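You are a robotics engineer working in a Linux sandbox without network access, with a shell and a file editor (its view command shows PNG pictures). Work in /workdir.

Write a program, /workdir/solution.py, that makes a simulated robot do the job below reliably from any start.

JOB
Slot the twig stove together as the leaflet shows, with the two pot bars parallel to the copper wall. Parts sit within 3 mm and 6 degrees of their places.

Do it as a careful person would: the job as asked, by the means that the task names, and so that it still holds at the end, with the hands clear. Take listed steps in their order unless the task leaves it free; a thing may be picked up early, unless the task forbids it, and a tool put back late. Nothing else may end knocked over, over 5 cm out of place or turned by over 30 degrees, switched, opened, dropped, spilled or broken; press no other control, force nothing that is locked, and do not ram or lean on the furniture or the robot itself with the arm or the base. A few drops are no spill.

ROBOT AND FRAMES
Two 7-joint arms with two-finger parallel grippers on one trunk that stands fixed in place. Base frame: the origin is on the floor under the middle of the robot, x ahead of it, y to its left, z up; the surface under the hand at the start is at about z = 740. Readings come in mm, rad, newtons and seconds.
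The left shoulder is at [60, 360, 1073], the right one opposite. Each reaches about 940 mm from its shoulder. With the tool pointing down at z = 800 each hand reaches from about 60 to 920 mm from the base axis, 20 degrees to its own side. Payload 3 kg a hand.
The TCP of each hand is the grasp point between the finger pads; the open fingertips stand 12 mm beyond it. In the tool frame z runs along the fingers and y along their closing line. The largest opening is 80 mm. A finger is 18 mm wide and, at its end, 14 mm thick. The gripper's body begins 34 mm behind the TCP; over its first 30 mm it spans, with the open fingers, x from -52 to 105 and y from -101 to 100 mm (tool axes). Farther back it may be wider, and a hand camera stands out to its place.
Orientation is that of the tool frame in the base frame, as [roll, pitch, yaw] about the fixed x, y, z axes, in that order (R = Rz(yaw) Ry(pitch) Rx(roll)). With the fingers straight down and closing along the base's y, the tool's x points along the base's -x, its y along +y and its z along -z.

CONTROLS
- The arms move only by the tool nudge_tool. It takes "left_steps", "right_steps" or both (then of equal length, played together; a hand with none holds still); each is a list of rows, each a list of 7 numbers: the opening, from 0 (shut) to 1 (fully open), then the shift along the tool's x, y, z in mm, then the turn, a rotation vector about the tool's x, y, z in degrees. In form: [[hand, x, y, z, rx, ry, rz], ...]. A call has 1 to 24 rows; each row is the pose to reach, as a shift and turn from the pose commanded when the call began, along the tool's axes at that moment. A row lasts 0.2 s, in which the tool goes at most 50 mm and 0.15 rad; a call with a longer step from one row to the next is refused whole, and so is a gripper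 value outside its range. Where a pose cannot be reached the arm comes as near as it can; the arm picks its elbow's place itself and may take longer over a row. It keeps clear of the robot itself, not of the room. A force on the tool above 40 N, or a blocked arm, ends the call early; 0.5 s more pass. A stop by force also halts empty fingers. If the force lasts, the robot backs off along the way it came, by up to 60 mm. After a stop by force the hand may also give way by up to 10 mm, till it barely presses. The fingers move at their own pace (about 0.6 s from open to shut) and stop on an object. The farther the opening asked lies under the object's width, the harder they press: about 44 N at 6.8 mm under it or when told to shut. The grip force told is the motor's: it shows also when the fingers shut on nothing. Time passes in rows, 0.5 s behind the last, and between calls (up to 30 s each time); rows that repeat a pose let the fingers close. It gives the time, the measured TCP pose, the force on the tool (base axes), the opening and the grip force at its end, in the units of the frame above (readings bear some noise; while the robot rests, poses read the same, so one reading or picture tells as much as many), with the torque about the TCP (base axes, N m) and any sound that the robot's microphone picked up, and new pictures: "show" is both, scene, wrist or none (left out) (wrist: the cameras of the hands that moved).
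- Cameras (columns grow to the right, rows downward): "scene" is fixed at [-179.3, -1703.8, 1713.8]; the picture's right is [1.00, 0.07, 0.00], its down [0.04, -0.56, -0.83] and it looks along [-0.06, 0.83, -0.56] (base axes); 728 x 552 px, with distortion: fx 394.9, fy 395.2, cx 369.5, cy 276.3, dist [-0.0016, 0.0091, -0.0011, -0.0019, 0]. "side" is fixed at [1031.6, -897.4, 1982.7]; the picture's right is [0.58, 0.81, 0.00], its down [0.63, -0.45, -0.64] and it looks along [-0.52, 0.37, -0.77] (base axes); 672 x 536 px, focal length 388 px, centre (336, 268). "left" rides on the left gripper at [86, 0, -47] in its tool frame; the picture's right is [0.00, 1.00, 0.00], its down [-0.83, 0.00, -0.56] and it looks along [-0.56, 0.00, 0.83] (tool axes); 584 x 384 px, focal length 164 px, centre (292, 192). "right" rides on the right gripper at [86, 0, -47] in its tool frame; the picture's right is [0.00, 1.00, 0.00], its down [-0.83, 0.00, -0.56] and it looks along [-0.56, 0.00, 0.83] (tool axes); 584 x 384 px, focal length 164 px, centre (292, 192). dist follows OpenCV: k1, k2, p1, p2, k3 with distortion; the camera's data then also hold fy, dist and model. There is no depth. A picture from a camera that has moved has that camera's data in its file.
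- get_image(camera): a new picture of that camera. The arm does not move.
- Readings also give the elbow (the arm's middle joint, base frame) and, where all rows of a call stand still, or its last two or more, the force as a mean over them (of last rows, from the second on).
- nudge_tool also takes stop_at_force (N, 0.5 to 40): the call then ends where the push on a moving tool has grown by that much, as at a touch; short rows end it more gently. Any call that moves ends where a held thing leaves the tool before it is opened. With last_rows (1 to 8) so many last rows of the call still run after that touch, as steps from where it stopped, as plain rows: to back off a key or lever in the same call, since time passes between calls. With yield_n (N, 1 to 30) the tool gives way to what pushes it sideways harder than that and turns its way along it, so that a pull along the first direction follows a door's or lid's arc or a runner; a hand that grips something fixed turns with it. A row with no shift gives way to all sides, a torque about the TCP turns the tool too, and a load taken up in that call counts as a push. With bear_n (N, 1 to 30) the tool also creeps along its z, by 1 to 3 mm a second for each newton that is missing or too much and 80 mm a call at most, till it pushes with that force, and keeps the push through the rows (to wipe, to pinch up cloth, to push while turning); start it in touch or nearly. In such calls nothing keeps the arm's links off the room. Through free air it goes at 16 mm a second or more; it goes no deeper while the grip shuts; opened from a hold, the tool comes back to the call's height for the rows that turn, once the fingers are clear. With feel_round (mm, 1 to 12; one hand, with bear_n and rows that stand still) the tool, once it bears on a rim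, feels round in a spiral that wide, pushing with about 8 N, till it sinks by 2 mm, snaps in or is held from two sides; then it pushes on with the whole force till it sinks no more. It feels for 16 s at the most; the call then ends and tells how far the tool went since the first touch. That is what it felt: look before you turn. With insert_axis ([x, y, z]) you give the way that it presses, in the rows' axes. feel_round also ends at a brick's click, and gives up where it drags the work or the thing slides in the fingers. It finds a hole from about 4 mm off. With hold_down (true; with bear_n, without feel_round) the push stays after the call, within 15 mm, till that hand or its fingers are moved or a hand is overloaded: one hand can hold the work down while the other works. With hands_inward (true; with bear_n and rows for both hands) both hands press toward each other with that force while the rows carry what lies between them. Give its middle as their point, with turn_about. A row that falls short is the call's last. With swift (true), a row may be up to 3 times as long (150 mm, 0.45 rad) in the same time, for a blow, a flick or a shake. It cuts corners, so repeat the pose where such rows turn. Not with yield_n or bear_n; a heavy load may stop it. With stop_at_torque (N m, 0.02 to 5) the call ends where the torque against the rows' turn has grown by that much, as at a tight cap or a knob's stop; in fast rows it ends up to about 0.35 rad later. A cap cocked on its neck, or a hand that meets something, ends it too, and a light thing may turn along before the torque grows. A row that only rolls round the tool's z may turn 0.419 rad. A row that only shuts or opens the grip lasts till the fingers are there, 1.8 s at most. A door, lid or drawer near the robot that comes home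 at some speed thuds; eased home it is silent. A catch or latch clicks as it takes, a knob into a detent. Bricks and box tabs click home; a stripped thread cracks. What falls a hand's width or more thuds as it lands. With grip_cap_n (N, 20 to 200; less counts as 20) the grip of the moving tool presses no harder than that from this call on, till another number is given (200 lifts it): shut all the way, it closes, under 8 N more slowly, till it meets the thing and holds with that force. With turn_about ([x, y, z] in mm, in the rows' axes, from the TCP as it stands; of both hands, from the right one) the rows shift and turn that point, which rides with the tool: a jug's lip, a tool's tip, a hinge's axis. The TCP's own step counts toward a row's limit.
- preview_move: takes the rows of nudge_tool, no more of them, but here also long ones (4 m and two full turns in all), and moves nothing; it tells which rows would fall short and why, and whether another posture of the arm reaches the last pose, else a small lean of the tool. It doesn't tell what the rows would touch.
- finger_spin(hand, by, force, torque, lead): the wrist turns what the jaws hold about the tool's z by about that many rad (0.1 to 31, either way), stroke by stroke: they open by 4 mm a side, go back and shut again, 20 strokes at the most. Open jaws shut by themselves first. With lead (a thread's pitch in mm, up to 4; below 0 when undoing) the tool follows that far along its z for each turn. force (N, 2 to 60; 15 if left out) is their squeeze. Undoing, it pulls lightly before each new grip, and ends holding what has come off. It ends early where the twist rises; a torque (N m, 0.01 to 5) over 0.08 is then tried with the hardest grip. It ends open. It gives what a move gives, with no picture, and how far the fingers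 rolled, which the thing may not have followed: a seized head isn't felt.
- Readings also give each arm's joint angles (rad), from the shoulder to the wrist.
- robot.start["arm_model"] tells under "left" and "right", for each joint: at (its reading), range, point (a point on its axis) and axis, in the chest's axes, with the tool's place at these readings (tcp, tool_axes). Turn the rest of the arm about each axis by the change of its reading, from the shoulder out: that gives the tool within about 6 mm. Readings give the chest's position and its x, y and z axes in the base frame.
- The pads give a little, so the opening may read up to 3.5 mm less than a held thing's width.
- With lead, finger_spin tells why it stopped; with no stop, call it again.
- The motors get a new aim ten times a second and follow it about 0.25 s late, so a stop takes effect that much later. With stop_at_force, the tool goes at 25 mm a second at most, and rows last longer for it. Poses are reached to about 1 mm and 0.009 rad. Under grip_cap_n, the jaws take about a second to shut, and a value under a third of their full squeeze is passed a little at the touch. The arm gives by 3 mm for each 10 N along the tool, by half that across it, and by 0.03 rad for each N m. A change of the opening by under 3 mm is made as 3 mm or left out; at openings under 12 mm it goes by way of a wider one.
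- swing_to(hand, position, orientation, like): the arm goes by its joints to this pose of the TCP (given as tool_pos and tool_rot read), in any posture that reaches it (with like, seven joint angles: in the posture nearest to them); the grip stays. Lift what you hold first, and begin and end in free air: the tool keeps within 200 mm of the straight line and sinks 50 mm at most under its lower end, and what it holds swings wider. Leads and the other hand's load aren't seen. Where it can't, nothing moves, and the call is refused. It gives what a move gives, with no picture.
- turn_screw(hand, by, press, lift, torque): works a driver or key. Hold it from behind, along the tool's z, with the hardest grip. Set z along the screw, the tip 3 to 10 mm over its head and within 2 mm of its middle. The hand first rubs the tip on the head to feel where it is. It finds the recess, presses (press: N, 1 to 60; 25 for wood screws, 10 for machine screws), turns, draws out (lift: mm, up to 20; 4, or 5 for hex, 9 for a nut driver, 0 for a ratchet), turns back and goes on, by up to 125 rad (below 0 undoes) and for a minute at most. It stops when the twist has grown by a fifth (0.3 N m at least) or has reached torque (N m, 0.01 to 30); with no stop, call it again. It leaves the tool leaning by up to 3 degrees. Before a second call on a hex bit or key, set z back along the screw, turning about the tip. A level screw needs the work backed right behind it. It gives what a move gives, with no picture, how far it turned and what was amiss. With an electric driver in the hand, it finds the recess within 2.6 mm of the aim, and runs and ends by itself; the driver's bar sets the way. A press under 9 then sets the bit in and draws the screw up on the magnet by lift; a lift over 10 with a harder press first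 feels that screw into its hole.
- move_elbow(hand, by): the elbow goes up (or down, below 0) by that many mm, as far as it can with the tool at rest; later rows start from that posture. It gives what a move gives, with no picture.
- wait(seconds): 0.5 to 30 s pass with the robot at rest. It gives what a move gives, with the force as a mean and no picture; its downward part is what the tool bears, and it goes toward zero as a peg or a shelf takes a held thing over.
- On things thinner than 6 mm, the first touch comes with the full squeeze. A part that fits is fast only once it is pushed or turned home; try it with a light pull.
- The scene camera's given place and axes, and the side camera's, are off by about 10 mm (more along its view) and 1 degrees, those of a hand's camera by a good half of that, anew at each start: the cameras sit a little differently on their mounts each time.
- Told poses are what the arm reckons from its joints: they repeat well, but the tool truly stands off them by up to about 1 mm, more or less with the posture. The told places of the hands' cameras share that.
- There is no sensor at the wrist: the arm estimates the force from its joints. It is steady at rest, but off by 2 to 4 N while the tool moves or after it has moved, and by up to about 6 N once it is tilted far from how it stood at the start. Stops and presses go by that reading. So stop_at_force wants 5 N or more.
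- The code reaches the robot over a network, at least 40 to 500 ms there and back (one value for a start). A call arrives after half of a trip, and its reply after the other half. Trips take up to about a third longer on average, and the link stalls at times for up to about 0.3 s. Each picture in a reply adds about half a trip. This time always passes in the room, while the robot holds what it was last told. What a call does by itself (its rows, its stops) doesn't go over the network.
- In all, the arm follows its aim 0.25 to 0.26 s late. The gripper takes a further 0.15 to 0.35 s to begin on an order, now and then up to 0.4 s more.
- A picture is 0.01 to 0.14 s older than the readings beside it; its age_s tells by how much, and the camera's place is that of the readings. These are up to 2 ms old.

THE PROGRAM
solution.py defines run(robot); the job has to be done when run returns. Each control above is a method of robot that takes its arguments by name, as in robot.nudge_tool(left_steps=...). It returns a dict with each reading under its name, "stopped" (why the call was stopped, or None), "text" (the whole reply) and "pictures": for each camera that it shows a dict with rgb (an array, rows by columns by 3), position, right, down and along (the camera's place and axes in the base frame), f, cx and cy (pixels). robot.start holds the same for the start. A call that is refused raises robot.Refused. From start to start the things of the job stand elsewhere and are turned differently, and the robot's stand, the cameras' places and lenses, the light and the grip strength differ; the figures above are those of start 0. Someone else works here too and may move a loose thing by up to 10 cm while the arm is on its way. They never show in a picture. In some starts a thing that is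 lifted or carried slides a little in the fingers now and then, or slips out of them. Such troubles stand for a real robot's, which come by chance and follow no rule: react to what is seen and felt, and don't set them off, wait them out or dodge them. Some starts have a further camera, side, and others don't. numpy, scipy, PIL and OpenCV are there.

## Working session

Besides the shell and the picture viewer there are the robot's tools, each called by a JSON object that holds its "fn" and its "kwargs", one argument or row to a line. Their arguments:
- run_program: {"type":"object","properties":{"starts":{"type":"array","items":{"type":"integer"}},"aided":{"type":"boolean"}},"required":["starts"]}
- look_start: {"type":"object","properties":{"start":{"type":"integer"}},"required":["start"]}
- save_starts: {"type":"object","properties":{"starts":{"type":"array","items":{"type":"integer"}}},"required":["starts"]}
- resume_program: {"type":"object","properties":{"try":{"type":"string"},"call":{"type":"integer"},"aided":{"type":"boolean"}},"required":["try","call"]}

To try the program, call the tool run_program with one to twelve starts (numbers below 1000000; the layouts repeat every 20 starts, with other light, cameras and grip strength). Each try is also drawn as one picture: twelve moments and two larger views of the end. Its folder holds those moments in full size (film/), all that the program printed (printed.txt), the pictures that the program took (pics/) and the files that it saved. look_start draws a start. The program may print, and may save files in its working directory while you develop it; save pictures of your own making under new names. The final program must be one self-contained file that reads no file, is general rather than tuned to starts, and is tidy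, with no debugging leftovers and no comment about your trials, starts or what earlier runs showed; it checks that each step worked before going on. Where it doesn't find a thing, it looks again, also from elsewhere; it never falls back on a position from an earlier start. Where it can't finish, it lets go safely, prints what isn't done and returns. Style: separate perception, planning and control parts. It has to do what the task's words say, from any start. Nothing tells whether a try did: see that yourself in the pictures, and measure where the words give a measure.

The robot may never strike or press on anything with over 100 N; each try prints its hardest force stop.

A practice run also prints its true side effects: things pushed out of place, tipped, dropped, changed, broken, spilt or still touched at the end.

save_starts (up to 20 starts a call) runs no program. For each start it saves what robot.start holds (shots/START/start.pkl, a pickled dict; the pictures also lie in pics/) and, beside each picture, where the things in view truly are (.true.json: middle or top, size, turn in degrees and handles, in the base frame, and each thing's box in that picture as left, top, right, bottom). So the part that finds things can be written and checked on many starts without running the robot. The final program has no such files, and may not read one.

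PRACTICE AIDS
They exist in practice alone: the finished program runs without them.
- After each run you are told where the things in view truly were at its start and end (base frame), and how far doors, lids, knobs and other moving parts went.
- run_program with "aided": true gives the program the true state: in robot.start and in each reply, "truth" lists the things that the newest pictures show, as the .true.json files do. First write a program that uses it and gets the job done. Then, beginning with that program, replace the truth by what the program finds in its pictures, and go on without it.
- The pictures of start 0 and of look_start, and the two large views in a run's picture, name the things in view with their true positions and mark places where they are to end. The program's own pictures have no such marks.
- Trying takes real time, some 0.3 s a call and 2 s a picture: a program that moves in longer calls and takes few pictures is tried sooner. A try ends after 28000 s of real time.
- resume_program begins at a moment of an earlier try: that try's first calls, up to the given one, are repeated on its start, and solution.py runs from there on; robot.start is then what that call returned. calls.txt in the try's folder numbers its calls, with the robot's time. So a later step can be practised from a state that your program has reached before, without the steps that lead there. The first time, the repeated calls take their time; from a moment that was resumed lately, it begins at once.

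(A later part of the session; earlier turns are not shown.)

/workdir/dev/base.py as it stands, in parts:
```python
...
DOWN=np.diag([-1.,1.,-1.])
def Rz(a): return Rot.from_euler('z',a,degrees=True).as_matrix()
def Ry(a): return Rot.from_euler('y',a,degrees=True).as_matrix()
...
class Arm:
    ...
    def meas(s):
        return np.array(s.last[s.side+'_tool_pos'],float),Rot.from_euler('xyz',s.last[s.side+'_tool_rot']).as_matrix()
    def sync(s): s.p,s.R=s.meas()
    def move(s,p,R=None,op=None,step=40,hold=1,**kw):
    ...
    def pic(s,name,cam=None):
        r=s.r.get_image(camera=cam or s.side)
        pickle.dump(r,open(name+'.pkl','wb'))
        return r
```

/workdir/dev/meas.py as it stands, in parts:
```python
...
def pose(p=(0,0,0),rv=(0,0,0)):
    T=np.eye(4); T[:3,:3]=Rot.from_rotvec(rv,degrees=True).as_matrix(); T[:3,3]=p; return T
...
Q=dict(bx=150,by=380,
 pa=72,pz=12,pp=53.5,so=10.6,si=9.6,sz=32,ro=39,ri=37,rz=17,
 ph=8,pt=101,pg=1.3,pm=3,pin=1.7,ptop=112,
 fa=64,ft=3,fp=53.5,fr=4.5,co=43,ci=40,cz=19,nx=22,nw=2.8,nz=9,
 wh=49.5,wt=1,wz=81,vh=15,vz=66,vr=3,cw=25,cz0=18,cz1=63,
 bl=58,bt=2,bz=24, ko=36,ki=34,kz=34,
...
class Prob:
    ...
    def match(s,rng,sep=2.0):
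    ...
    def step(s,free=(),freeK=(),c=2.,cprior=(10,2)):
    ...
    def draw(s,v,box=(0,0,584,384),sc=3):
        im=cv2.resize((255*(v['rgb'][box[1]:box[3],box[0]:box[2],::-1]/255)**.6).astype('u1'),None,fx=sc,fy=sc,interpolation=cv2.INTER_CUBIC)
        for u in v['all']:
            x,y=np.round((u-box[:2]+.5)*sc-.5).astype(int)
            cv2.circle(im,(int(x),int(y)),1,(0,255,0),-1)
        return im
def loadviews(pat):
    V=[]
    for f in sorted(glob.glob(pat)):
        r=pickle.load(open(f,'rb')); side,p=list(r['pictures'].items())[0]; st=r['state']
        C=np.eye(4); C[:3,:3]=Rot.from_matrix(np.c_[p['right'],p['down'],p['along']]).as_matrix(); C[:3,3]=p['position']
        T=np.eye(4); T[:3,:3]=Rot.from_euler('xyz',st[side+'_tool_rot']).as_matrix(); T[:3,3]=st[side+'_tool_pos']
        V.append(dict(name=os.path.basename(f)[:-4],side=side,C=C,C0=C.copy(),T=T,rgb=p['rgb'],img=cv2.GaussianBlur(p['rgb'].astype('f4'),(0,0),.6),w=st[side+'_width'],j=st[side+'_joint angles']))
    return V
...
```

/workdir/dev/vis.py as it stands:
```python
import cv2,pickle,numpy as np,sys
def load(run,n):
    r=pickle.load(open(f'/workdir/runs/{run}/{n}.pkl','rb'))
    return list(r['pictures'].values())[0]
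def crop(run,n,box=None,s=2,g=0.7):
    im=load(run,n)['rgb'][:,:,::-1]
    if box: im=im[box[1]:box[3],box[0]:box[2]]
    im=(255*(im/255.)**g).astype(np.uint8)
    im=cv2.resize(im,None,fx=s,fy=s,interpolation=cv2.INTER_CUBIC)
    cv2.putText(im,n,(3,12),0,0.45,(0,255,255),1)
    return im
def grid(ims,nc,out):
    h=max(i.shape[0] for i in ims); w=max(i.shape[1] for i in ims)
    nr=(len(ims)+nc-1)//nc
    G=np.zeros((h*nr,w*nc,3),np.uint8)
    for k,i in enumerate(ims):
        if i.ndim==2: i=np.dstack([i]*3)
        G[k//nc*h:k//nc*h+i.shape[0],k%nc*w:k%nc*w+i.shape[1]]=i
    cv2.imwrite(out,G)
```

View /workdir/tmp/a.png

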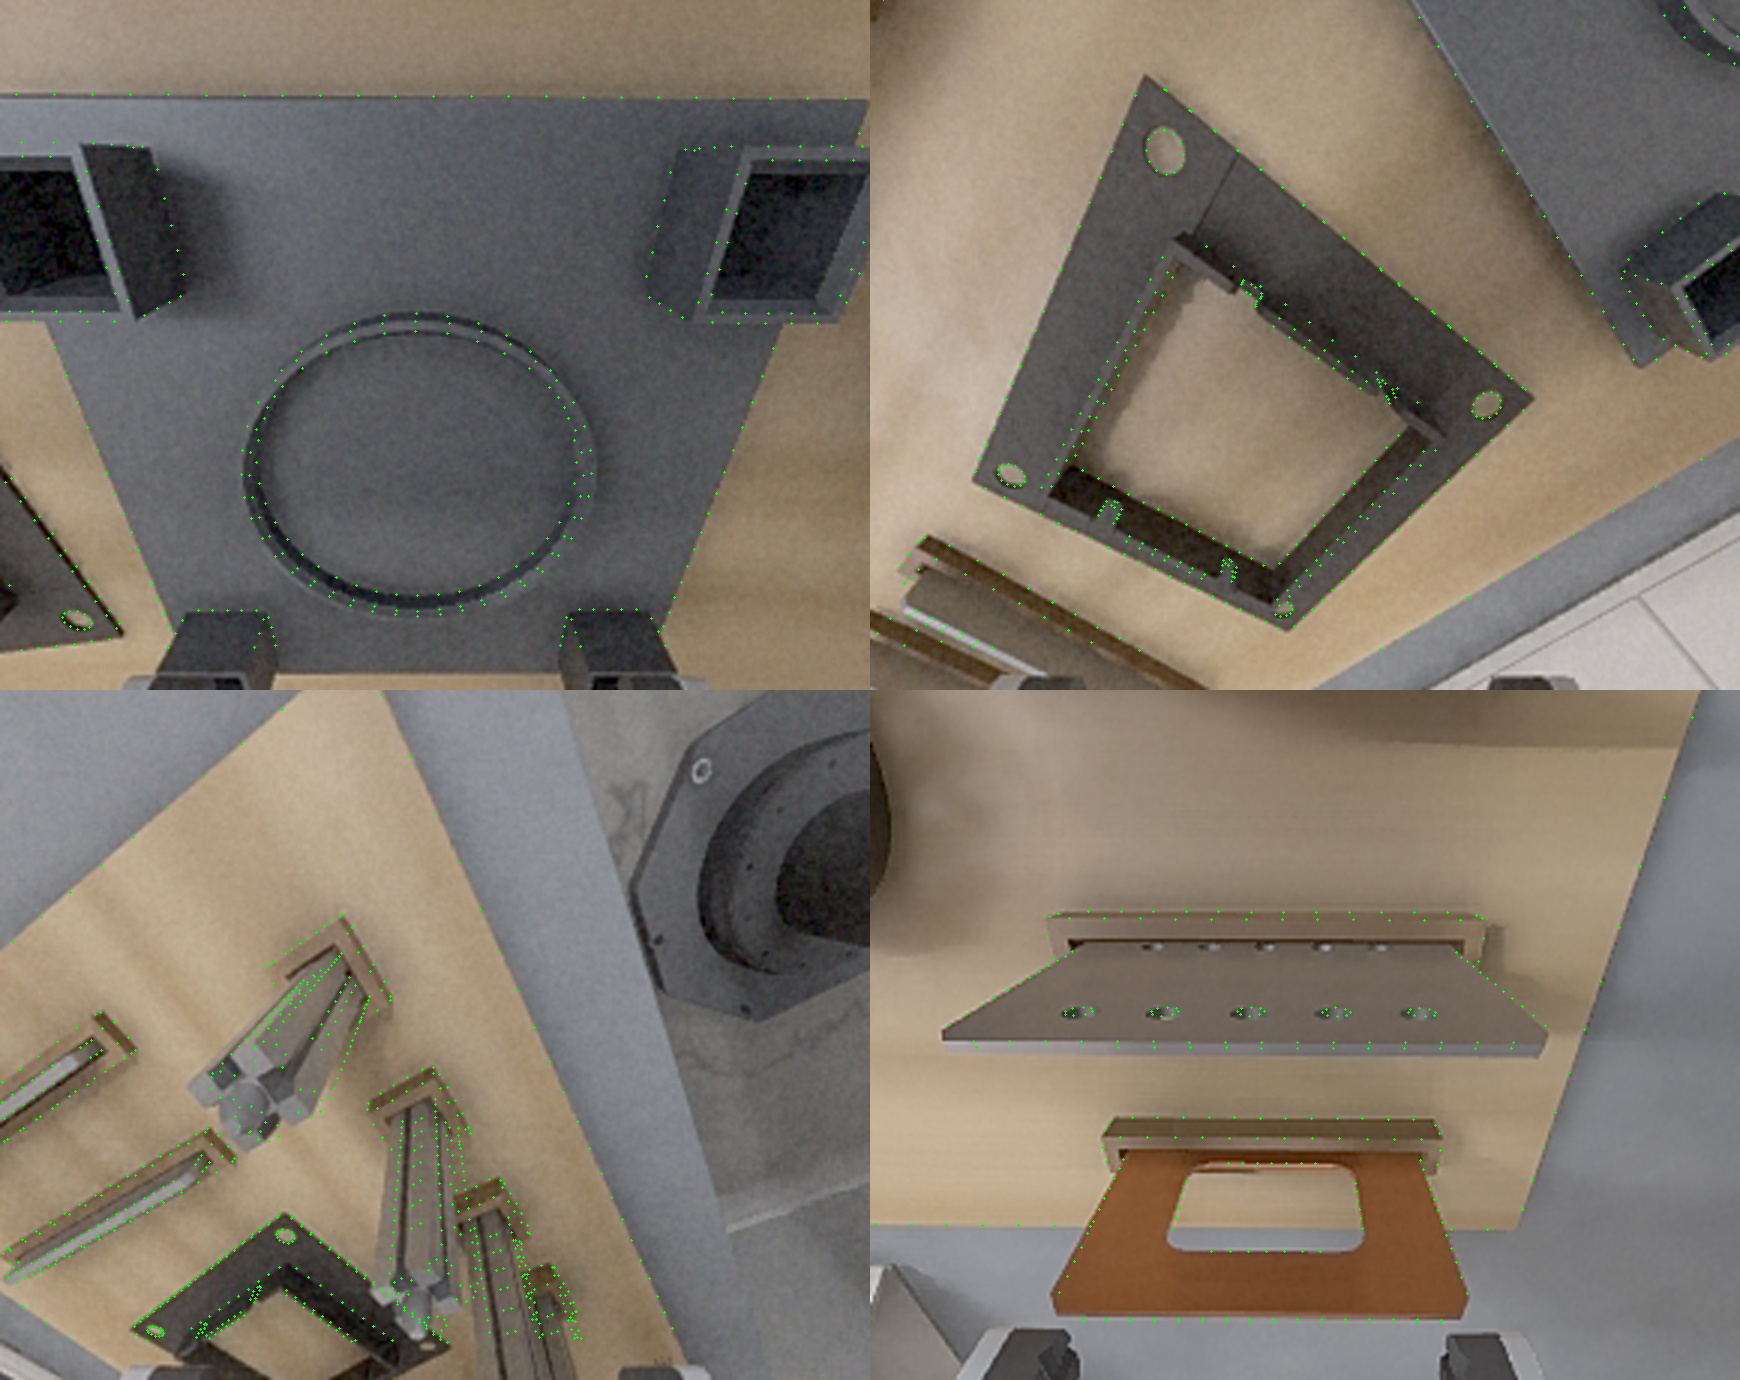

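```bash
cd /workdir/dev; cat > meas2.py <<'E'
from meas import *
q,K,O0,V0=pickle.load(open('fit003.pkl','rb'))
def vec(T): return np.r_[T[:3,3],Rot.from_matrix(T[:3,:3]).as_rotvec(degrees=True)]
inv=np.linalg.inv
X={}
for side in('left','right'):
    A=np.array([vec(inv(v['C0'])@v['C']) for v in V0 if v['side']==side and v['name'][2:4] in('pa','fr','ba')]); m=np.median(A,0); X[side]=pose(m[:3],m[3:]); print(side,m)
V=loadviews('../runs/003_start6/*.pkl'); e=1e-4; FL=[1,1,e,e,e,1]; TL=[1,1,e,e,1,1]
for v in V: v['C']=v['C0']@X[v['side']]
O=[dict(f=board,T=pose((629,30,749)),s=FL),dict(f=pan,T=pose((654,30,749)),s=[e]*6),dict(f=frame,T=pose((667,-139,749),(0,0,-80.5)),s=FL),dict(f=basket,T=pose((628,181,749)),s=[1,1,e,e,e,e])]
O+=[dict(f=post,T=pose((534,-105-60*k,749)),s=FL) for k in range(4)]
O+=[dict(f=wall,T=pose((539+65*k,310,749),(0,2,0))@pose(rv=(0,0,-90)),s=TL) for k in range(3)]+[dict(f=copper,T=pose((734,310,749),(0,0,-90)),s=TL)]
O+=[dict(f=bar,T=pose((679,-255-55*k,749)),s=FL) for k in range(2)]
Q.update(pz=12,pp=54,so=11.3,si=9.7,ft=2.5,fp=54,nz=7,hpo=14.5,hwy=56,hbx=65,hby=8,hbz=8,cw=26,cz0=20,cz1=60)
p=Prob(V,O,Q)
for rng,c,fr in [(3,4,0),(3,4,1),(2.5,3,1),(2,2,1),(1.5,2,1),(1.5,2,2),(1.5,1.5,2)]:
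    p.match(rng)
    for _ in range(3): o=p.step([k for k in Q if k not in('wt',)] if fr else (),(0,1,2,3) if fr>1 else (),c,cprior=(.5,.2))
    print(rng,o,flush=True)
print({k:round(float(v),2) for k,v in p.q.items()},p.K)
for o in O: print(o['f'].__name__,o['T'][:3,3],Rot.from_matrix(o['T'][:3,:3]).as_euler('xyz',degrees=True))
np.set_printoptions(precision=2)
for side in('left','right'):
    vs=[v for v in V if v['side']==side]
    A=np.array([vec(inv(v['C0'])@v['C']) for v in vs]); m=np.median(A,0); X1=pose(m[:3],m[3:]); print(side,m)
    A=np.array([vec(inv(v['T'])@v['C']) for v in vs]); m=np.median(A,0); X2=pose(m[:3],m[3:]); print(side,m)
    def d(A,B): return np.r_[A[:3,3]-B[:3,3],Rot.from_matrix(A[:3,:3]@B[:3,:3].T).as_rotvec(degrees=True)]
    for v in vs: print(f"{v['name']:8s}",d(v['C'],v['C0']@X1),d(v['C'],v['T']@X2),len(v['r']))
pickle.dump((p.q,p.K,[(o['f'].__name__,o['T']) for o in O],[{k:v[k] for k in('name','side','C','C0','T','w','j')} for v in V]),open('fit003b.pkl','wb'))
p.match(1.5)
from vis import grid
N={v['name']:v for v in V}
grid([p.draw(N[n],(170,60,410,260),3) for n in['r_post1','l_w2']],2,'../tmp/a.png')
E
python3 meas2.py
```

```text
left [ 7.826 -0.215 -7.733 -0.345 -0.656 -0.601]
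right [ 1.313 -3.089 -1.856  0.942  0.3   -0.249]
3 (25711, np.float64(0.3559351934727627))
3 (26008, np.float64(0.24284600441643678))
2.5 (16279, np.float64(0.15065166596576168))
2 (16678, np.float64(0.14354682815240294))
1.5 (16554, np.float64(0.13753335819137527))
1.5 (16588, np.float64(0.13609151445889972))
1.5 (16600, np.float64(0.13255791087348381))
{'bx': 149.43, 'by': 379.44, 'pa': 71.98, 'pz': 11.19, 'pp': 54.08, 'so': 11.22, 'si': 9.73, 'sz': 31.67, 'ro': 39.08, 'ri': 37.1, 'rz': 15.94, 'ph': 8.01, 'pt': 101.81, 'pg': 1.29, 'pm': 2.86, 'pin': 1.5, 'ptop': 111.83, 'fa': 63.97, 'ft': 2.1, 'fp': 53.88, 'fr': 4.25, 'co': 42.45, 'ci': 40.1, 'cz': 18.58, 'nx': 22.01, 'nw': 2.68, 'nz': 6.49, 'wh': 49.42, 'wt': 1.0, 'wz': 81.36, 'vh': 14.97, 'vz': 67.38, 'vr': 3.31, 'cw': 26.79, 'cz0': 19.42, 'cz1': 61.38, 'bl': 57.92, 'bt': 2.15, 'bz': 23.92, 'ko': 35.51, 'ki': 34.37, 'kz': 33.46, 'hpo': 14.79, 'hpz': 13.87, 'hwx': 7.29, 'hwy': 56.9, 'hwz': 13.9, 'hbx': 65.41, 'hby': 8.22, 'hbz': 7.76} [163.784 291.465 191.559  -0.382]
board [628.855  29.871 749.   ] [ 0.     0.    -0.026]
pan [654.  30. 749.] [-0.  0. -0.]
frame [ 666.906 -139.178  749.   ] [  0.     -0.    -80.513]
basket [628.178 181.382 749.   ] [-0.  0.  0.]
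post [ 533.899 -105.1    749.   ] [-0.    -0.     0.013]
post [ 533.917 -165.048  749.   ] [-0.    -0.    -0.191]
post [ 533.864 -225.008  749.   ] [0.    0.    0.023]
post [ 533.811 -284.996  749.   ] [ 0.   -0.   -0.01]
wall [539.106 309.908 749.   ] [ -1.618   0.002 -89.995]
wall [603.952 309.876 749.   ] [ -1.613  -0.    -89.988]
wall [668.947 309.823 749.   ] [ -1.54   -0.    -89.952]
copper [734.165 309.845 749.   ] [  0.261  -0.001 -89.967]
bar [ 678.773 -255.101  749.   ] [-0.     0.    -0.031]
bar [ 678.752 -310.101  749.   ] [-0.     0.    -0.014]
left [ 7.52 -0.32 -9.28 -0.44 -0.36 -0.6 ]
left [ 90.85   8.29 -54.57 -26.81 -27.54  86.55]
l_bas0   [-0.28 -0.01 -0.12 -0.   -0.06 -0.01] [-0.02  0.05 -0.07  0.01 -0.08 -0.01] 547
l_bas1   [-0.08  0.05 -0.33  0.   -0.02 -0.02] [ 0.18  0.1  -0.57  0.02 -0.03 -0.04] 305
l_over   [-0.02  0.5  -0.08 -0.02 -0.03  0.  ] [ 0.14  0.46  0.07 -0.04 -0.04 -0.01] 677
l_pan0   [-0.09  0.01  0.25 -0.06 -0.02  0.  ] [-0.13  0.07 -0.2  -0.04 -0.05 -0.02] 601
l_pan1   [ 0.83 -0.41  0.31  0.    0.05  0.01] [ 0.57  0.45  0.35  0.1   0.07 -0.03] 300
l_w0     [-0.72 -0.64  0.07  0.17 -0.26  0.08] [-0.76 -0.48 -0.11  0.16 -0.27  0.08] 244
l_w1     [-0.34 -0.4  -0.04  0.15 -0.14  0.08] [-0.08 -0.43 -0.32  0.14 -0.15  0.06] 286
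l_w2     [ 0.56 -1.22  0.17  0.07 -0.09  0.03] [ 0.28  0.    0.2   0.19 -0.08  0.  ] 407
l_w3     [-1.12 -0.36  0.36 -0.1  -0.01  0.03] [ 0.19 -0.    0.14 -0.16 -0.18  0.03] 350
l_w4     [ 0.51 -0.11  0.09  0.08  0.07  0.01] [ 0.46 -0.05 -0.19  0.07  0.06  0.02] 217
l_w5     [ 2.72 -2.17  2.36  0.46  0.91  0.32] [ 2.67 -2.11  2.08  0.45  0.92  0.35] 74
l_w6     [ 1.03 -0.11  1.53 -0.07  0.55  0.02] [ 0.97 -0.05  1.32 -0.09  0.55  0.01] 177
right [ 1.57 -3.21 -2.07  0.84  0.27 -0.24]
right [ 90.07   1.33 -47.41 -26.31 -26.02  86.94]
r_bar0   [-0.26  0.97 -0.02 -0.27  0.04 -0.01] [-0.81  0.33 -0.07 -0.18  0.04  0.02] 262
r_bar1   [-0.3   0.54 -0.07 -0.09  0.02 -0.04] [-0.21  0.2  -0.   -0.11 -0.03 -0.04] 326
r_bar2   [ 0.19  0.27  0.39 -0.    0.13  0.  ] [ 0.34  0.14  0.12 -0.03  0.11  0.01] 233
r_fr0    [-0.08 -0.07  0.11  0.07  0.   -0.01] [-0.03 -0.22  0.    0.15 -0.01 -0.02] 613
r_fr1    [ 0.04 -0.17 -0.07  0.05 -0.    0.01] [-0.01 -0.12  0.02  0.01 -0.01 -0.01] 619
r_fr2    [ 0.12 -0.07 -0.08  0.02  0.09  0.01] [-0.03 -0.23  0.02  0.09  0.08 -0.01] 387
r_fr3    [-0.16  0.13  0.15  0.02  0.04 -0.  ] [-0.13 -0.64  0.03  0.05 -0.    0.06] 573
r_fr4    [-0.01  0.41 -0.18 -0.05  0.14 -0.04] [-0.4  -0.64 -0.22  0.    0.07 -0.04] 449
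r_fr5    [-0.12  0.67 -0.1   0.01  0.17  0.02] [-0.62 -0.38 -0.04  0.08  0.08  0.04] 244
r_o2     [ 0.15  0.04  0.24  0.05  0.02 -0.01] [-0.1   0.01  0.16  0.05  0.   -0.01] 583
r_over   [ 0.02  0.19 -0.22  0.02 -0.02  0.01] [-0.28  0.11 -0.34 -0.04 -0.06 -0.02] 808
r_pan0   [-0.11  0.22 -0.09  0.05 -0.07  0.03] [-0.36  0.11 -0.36  0.06 -0.09  0.1 ] 695
r_pan1   [-0.05 -0.08 -0.23  0.07  0.04  0.01] [-0.19 -0.01 -0.11  0.08  0.    0.02] 406
r_pan2   [ 0.51 -0.1   0.38  0.07  0.34  0.  ] [0.65 0.04 0.38 0.04 0.31 0.08] 238
r_pan3   [0.56 0.02 0.05 0.12 0.09 0.  ] [0.02 0.03 0.04 0.11 0.07 0.04] 357
r_pan4   [ 0.96  0.39  0.12  0.06  0.25 -0.01] [0.2  0.44 0.15 0.03 0.17 0.06] 326
r_pan5   [-0.12  0.17  0.27  0.    0.1   0.03] [-0.24 -0.22  0.31  0.07  0.09  0.03] 357
r_pan6   [0.02 0.01 0.04 0.   0.03 0.01] [-0.19 -0.09 -0.09 -0.02  0.06 -0.04] 545
r_post0  [ 0.01  0.18 -0.01  0.02 -0.02 -0.01] [ 0.01  0.2  -0.13 -0.04 -0.03 -0.02] 754
r_post1  [ 0.17  0.2  -0.25 -0.01 -0.   -0.01] [-0.03  0.12 -0.37 -0.07 -0.02 -0.02] 675
r_post2  [ 0.28  0.01  0.1  -0.02  0.02 -0.01] [ 0.28  0.33 -0.12 -0.07 -0.01 -0.05] 588
r_post3  [ 0.71  0.25  0.5  -0.02  0.19 -0.08] [ 0.61  0.37  0.48 -0.06  0.17 -0.1 ] 316
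r_post4  [ 0.16 -0.18  0.15 -0.07  0.02 -0.02] [ 0.4   0.08  0.2  -0.08 -0.05 -0.04] 410
r_post5  [ 0.07 -0.08 -0.09 -0.03 -0.03 -0.01] [-0.07 -0.12 -0.03 -0.01 -0.09 -0.01] 677
r_post6  [ 0.45  0.45 -0.26  0.15  0.05 -0.06] [-0.05  0.4  -0.36  0.1   0.01 -0.04] 394
r_post7  [-0.28  0.58 -0.17 -0.13  0.04 -0.01] [-0.31 -0.21 -0.16 -0.07  0.04  0.03] 580
```

View /workdir/tmp/a.png

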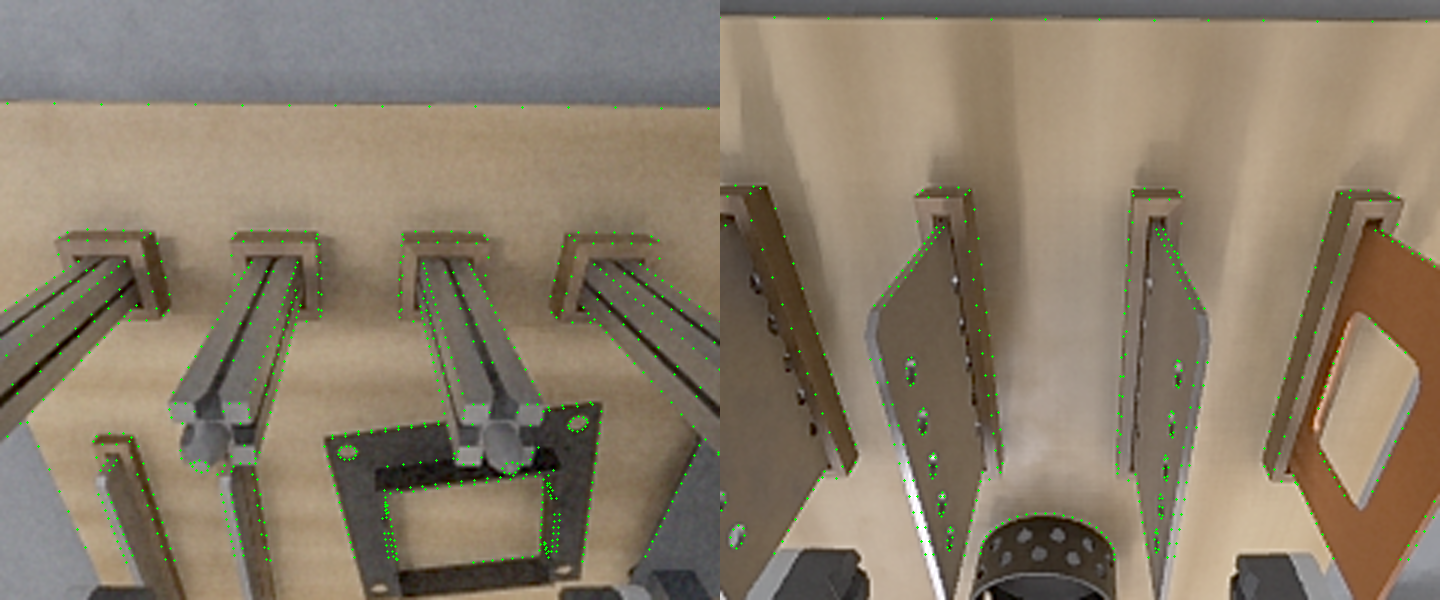

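```bash
cd /workdir; cat dev/base.py > solution.py; cat >> solution.py <<'E'
import time
def wd(side,p,R):
    v=np.array(p)-207*R[:,2]-[60,360 if side=='left' else -360,1073]; a=v@R[:,2]
    return np.hypot(a,np.sqrt(v@v-a*a)-88)
def run(robot):
    print(os.path.exists('/workdir/dev/base.py'))
    R=Arm(robot,'right'); L=Arm(robot,'left')
    def v(A,name,p,yaw=0,pitch=0,op=None,pic=True):
        A.move(p,Rz(yaw)@Ry(pitch)@DOWN,op=op,hold=3)
        if pic:
            r=A.pic(name); r['state']=A.last; pickle.dump(r,open(name+'.pkl','wb'))
        m,Rm=A.meas()
        print(name,round(wd(A.side,A.p,A.R),1),round(wd(A.side,m,Rm),1),np.round(m-A.p,1),np.round(np.degrees(Rot.from_matrix(Rm@A.R.T).as_rotvec()),2),A.last[A.side+'_contact_force'],A.last[A.side+'_joint angles'])
    def prev(A,L):
        rows=[[1.,*map(float,A.R.T@(np.array(p)-A.p)),*map(float,Rot.from_matrix(A.R.T@Rz(y)@Ry(t)@DOWN).as_rotvec(degrees=True))] for p,y,t in L]
        t=time.time(); r=robot.preview_move(**{A.side+'_steps':rows}); r.pop('truth',0); print(time.time()-t,r)
    v(R,'r',[500,-300,1000],pic=False)
    v(L,'l',[700,100,950],-90,0,pic=False)
    prev(L,[([750,100,950],-90,-30),([800,100,950],-90,-30)])
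    prev(L,[([800,110,950],-90,-45),([850,110,950],-90,-45),([858,110,950],-90,-45),([858,110,900],-90,-45),([858,110,855],-90,-45),([880,110,855],-90,-45)])
    for x in (800,840,846,850,854,858): v(L,'l',[x,110,945],-90,-50,pic=False)
    print(L.last['text'])
    L.sync()
    v(L,'l',[600,60,1000],0,0,op=.2,pic=False)
    v(R,'h0',[600,-230,950],90,-50)
    v(L,'l',[600,60,1000],-90,0,op=.2,pic=False)
    v(R,'h1',[600,-130,950],90,-50)
    v(L,'l',[600,60,1000],-90,0,op=1,pic=False)
    v(R,'h2',[600,-130,950],90,-50)
    prev(R,[([600,y,1000],90,0) for y in (-130,-110,-90,-70,-50,-30)])
    v(R,'r',[500,-300,1000],pic=False)
    v(L,'l',[700,80,850],0,0,op=0,pic=False)
    v(L,'p0',[712,80,765],0,0)
    r=L.move([735,80,765],stop_at_force=10); print(r['text'])
    r=L.move(L.p,hold=3); print(r['left_tool_pos'],r['left_mean force'])
    v(L,'p1',[712,80,765],0,0)
    v(L,'p2',[712,80,950],0,0)
E
```

```text
(no output)
```

{"fn": "run_program", "kwargs": {
  "starts": [1],
  "aided": true
}}

```text
start 1: the program ran to its end; ended at 59 s after 30 calls; force stops 0; side effects: none; picture: runs/004_start1/film.png
truly, at the start (base frame, mm): black fire basket middle [834.0, 222.0, 766.0], turned -121.0 degrees; grooved corner post middle [684.0, -55.0, 805.0], turned -90.0 degrees; grooved corner post middle [684.0, -115.0, 805.0], turned -90.0 degrees; grooved corner post middle [684.0, -175.0, 805.0], turned -90.0 degrees; grooved corner post middle [684.0, -235.0, 805.0], turned -90.0 degrees; vented stove wall middle [690.0, 360.0, 790.0], turned -90.0 degrees; vented stove wall middle [755.0, 360.0, 790.0], turned -90.0 degrees; vented stove wall middle [820.0, 360.0, 790.0], turned -90.0 degrees; copper feed wall middle [884.0, 360.0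, 790.0], turned -90.0 degrees; black top frame middle [849.0, -103.0, 758.0], turned -172.0 degrees; pot bar middle [829.0, -205.0, 761.0], turned 0.0 degrees; pot bar middle [829.0, -260.0, 761.0], turned 0.0 degrees; square ash pan middle [804.0, 80.0, 765.0], turned -90.0 degrees; twig stove board middle [779.0, 80.0, 751.0], turned -90.0 degrees
truly, at the end (base frame, mm): black fire basket middle [834.0, 222.0, 766.0], turned -121.0 degrees; grooved corner post middle [684.0, -55.0, 805.0], turned -90.0 degrees; grooved corner post middle [684.0, -115.0, 805.0], turned -90.0 degrees; grooved corner post middle [684.0, -175.0, 805.0], turned -90.0 degrees; grooved corner post middle [684.0, -235.0, 805.0], turned -90.0 degrees; vented stove wall middle [690.0, 360.0, 790.0], turned -90.0 degrees; vented stove wall middle [755.0, 360.0, 790.0], turned -90.0 degrees; vented stove wall middle [820.0, 360.0, 790.0], turned -90.0 degrees; copper feed wall middle [884.0, 360.0, 790.0], turned -90.0 degrees; black top frame middle [849.0, -103.0, 758.0], turned -172.0 degrees; pot bar middle [829.0, -205.0, 761.0], turned 0.0 degrees; pot bar middle [829.0, -260.0, 761.0], turned 0.0 degrees; square ash pan middle [808.0, 80.0, 765.0], turned -90.0 degrees; twig stove board middle [779.0, 80.0, 751.0], turned -90.0 degrees; twig stove leaflet middle [1070.0, 67.0, 873.0], turned -95.0 degrees
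.213]
l 546.4 547.3 [-0.4 -0.3 -0.2] [0.23 0.21 0.01] [0.4, -0.3, -0.2] [0.272, 0.288, 0.255, 1.887, -0.087, 0.983, -1.005]
h2 457.2 456.9 [0.  0.3 0. ] [-0.1  -0.13 -0.05] [3.5, 0.8, -1.0] [0.29, 0.271, -0.073, 2.143, 1.203, 0.948, -2.213]
0.73854660987854 {'stopped': None, 'text': 'right hand would fall short: row 5, 6 (row 5: the arm would meet the other arm; short by 9.0 mm and 0.0 rad; no clear posture reaches the last pose from here; it does with the tool turned by [0.192, 0.192, 0.0] rad about the base axes)', 'right hand would fall short': 'row 5, 6 (row 5: the arm would meet the other arm; short by 9.0 mm and 0.0 rad; no clear posture reaches the last pose from here; it does with the tool turned by [0.192, 0.192, 0.0] rad about the base axes)', 'pictures': {}}
r 380.5 380.5 [-0.4 -0.7  0.4] [ 0.09  0.11 -0.09] [0.6, -0.1, -1.7] [0.12, -0.215, 0.014, 2.51, 0.005, 0.848, 0.133]
l 610.8 610.2 [-0.1 -0.3  0.4] [ 0.09 -0.23 -0.21] [1.1, 1.1, 0.5] [0.44, 0.723, -0.031, 1.59, 0.023, 0.827, 0.398]
p0 629.7 629.1 [-0.1  0.2  0.2] [ 0.21 -0.23 -0.21] [0.9, 0.6, -0.5] [0.429, 0.916, -0.028, 1.485, 0.026, 0.738, 0.389]
STOP stopped in row 1 (left hand): the force on the tool changed by as much as was asked; the commanded pose now lies on the row's line, as far along as the tool got
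time_s: 51.6
left_tool_pos: [724.6, 79.3, 765.3]
left_tool_rot: [3.138, 0.002, 3.138]
left_contact_force: [1.7, -0.3, 0.9]
left_moment: [-0.01, 0.2, 0.0]
left_width: 0.0
left_gripper_force: 32.3
left_joint angles: [0.421, 0.955, -0.026, 1.41, 0.026, 0.777, 0.384]
left_elbow: [339.9, 236.9, 1187.8]
right_tool_pos: [499.5, -300.6, 1000.4]
right_tool_rot: [3.14, 0.0, 3.14]
right_contact_force: [0.4, 0.2, -0.9]
right_moment: [0.0, 0.07, 0.03]
right_width: 80.0
right_gripper_force: 0.1
right_joint angles: [0.12, -0.215, 0.014, 2.508, 0.005, 0.848, 0.133]
right_elbow: [72.9, -357.2, 1399.1]
left joints allow a turn about the tool's z of: [4.538, -1.92]
chest position: [-0.1, -0.0, 1073.0]
chest axes: [[1.0, 0.0, 0.0001], [0.0, 1.0, 0.0], [-0.0001, 0.0, 1.0]]
stopped in row 1 (left hand): the force on the tool changed by as much as was asked; the commanded pose now lies on the row's line, as far along as the tool got
[724.7, 79.4, 765.2] [1.69, -0.31, 0.78]
p1 629.7 630.2 [ 0.3  0.4 -0.1] [0.02 0.11 0.09] [0.8, 0.4, 1.8] [0.424, 0.92, -0.023, 1.477, 0.03, 0.747, 0.389]
p2 627.2 627.8 [ 0.9  1.3 -0.3] [-0.09  0.11  0.09] [-0.3, 2.2, -0.1] [0.424, 0.618, -0.026, 1.491, 0.019, 1.035, 0.394]
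```

```bash
cd /workdir/dev; head -c 3800 ../runs/004_start1/printed.txt; python3 -c "
from vis import *
r='004_start1'
grid([crop(r,n,(142,60,442,360),2,0.7)[::-1,::-1] for n in ['h0','h1','h2']],3,'../tmp/a.png')"
```

```text
True
r 380.5 380.2 [-0.3 -0.5  0.2] [0.03 0.   0.21] [0.5, 1.2, 0.8] [0.079, -0.215, 0.056, 2.508, 0.016, 0.85, 0.119]
l 608.6 607.8 [-0.6 -0.1 -0.2] [-0.   -0.09 -0.1 ] [1.5, 2.2, -0.8] [0.157, 0.569, 0.278, 1.599, -0.176, 0.997, -1.084]
1.345017671585083 {'stopped': None, 'text': 'every row is in reach', 'every row is in reach': '', 'pictures': {}}
0.5087018013000488 {'stopped': None, 'text': 'left hand would fall short: row 6 (row 6: the arm is stretched; short by 24.0 mm and 0.0 rad; no clear posture reaches the last pose from here)', 'left hand would fall short': 'row 6 (row 6: the arm is stretched; short by 24.0 mm and 0.0 rad; no clear posture reaches the last pose from here)', 'pictures': {}}
l 658.0 658.8 [ 0.  -0.2 -0.3] [ 0.1   0.06 -0.23] [1.8, 1.3, 0.6] [-0.26, 0.96, 0.663, 1.283, 0.419, 0.934, -1.688]
l 697.7 698.1 [ 0.2 -0.7 -0.4] [-0.02  0.02 -0.01] [3.3, 0.1, 0.5] [-0.157, 1.124, 0.623, 0.949, 0.36, 1.066, -1.621]
l 703.7 703.9 [ 0.1 -0.5 -0.5] [-0.02  0.02 -0.01] [1.7, 0.6, 1.1] [-0.136, 1.159, 0.616, 0.878, 0.347, 1.098, -1.609]
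l 707.6 707.4 [-0.3 -0.2 -0.3] [-0.02  0.02 -0.01] [1.7, 0.3, 0.6] [-0.12, 1.183, 0.613, 0.824, 0.34, 1.121, -1.6]
l 711.6 710.9 [-0.8  0.  -0.2] [-0.02  0.02 -0.01] [1.5, -0.2, 1.1] [-0.105, 1.211, 0.607, 0.768, 0.333, 1.145, -1.592]
l 715.6 715.5 [-0.1  0.2 -0.5] [-0.02  0.02 -0.01] [0.8, 0.7, 1.6] [-0.077, 1.257, 0.604, 0.672, 0.321, 1.185, -1.578]
time_s: 18.4
left_tool_pos: [857.9, 110.2, 944.5]
left_tool_rot: [-3.141, 0.873, 1.571]
left_contact_force: [0.8, 0.7, 1.6]
left_mean force: [0.53, 0.72, 1.75]
left_moment: [-0.17, 0.23, -0.29]
left_width: 80.0
left_gripper_force: 0.1
left_joint angles: [-0.077, 1.257, 0.604, 0.672, 0.321, 1.185, -1.578]
left_elbow: [384.0, 337.9, 1106.0]
right_tool_pos: [500.1, -300.1, 999.9]
right_tool_rot: [3.141, 0.0, -3.138]
right_contact_force: [1.7, -0.2, -1.5]
right_mean force: [1.73, -0.18, -1.46]
right_moment: [-0.09, 0.18, 0.02]
right_width: 80.0
right_gripper_force: 0.0
right_joint angles: [0.079, -0.213, 0.058, 2.506, 0.016, 0.848, 0.12]
right_elbow: [72.9, -353.9, 1398.8]
left joints allow a turn about the tool's z of: [2.094, -3.665]
chest position: [0.0, -0.0, 1073.0]
chest axes: [[1.0, 0.0, 0.0], [0.0, 1.0, 0.0], [0.0, 0.0, 1.0]]
l 546.4 545.4 [0.1 0.2 0.8] [-0.02 -0.34 -0.21] [0.2, 1.4, 0.2] [0.438, 0.274, 0.075, 1.895, -0.028, 0.969, 0.522]
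h0 453.0 452.4 [-0.2 -0.7 -0.1] [-0.1  -0.13 -0.05] [1.1, 0.9, -1.3] [0.187, 0.248, -0.18, 2.169, 1.107, 1.089, -2.295]
l 546.4 547.3 [-0.4 -0.2 -0.1] [0.23 0.21 0.01] [0.9, -0.7, -0.1] [0.272, 0.288, 0.255, 1.887, -0.087, 0.983, -1.005]
h1 457.2 456.9 [0.  0.3 0. ] [-0.1  -0.13 -0.05] [3.5, 0.8, -1.0] [0.29, 0.271, -0.073, 2.143, 1.203, 0.948, -2.213]
l 546.4 547.3 [-0.4 -0.3 -0.2] [0.23 0.21 0.01] [0.4, -0.3, -0.2] [0.272, 0.288, 0.255, 1.887, -0.087, 0.983, -1.005]
h2 457.2 456.9 [0.  0.3 0. ] [-0.1  -0.13 -0.05] [3.5, 0.8, -1.0] [0.29, 0.271, -0.073, 2.143, 1.203, 0.948, -2.213]
0.73854660987854 {'stopped': None, 'text': 'right hand would fall short: row 5, 6 (row 5: the arm would meet the other arm; short by 9.0 mm and 0.0 rad; no clear posture reaches the last pose from here; it does with the tool turned by [0.192, 0.192, 0.0] rad about the base axes)', 'right hand would fall short': 'row 5, 6 (row 5: the arm would meet the other arm; short by 9.0 mm and 0.0 rad; no clear posture reaches the last pose from here; it does with the tool turned by [0.192, 0.192, 0.0] rad about the base axes)', 'pictures': {}}
r 380.5 380.5 [-0.4 -0.7  0.4] [ 0.09  0.11 -0.09] [0.6, -0.1, -1.7] [0.12, -0.215, 0.014, 2.51, 0.005, 0.848, 0.133]
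l 610.8 610.2 [-0.1 -0.3  0.4] [ 0.09 -0.23 -0.21] [1.1, 1.1, 0.5] [0.44, 0.723, -0.031, 1.59, 0.023, 0.827, 0.398]
p0 629.7 629.1 [-0.1  0.2  0.2] [ 0.21 -0.23 -0.21] [0.9, 0.6,
```

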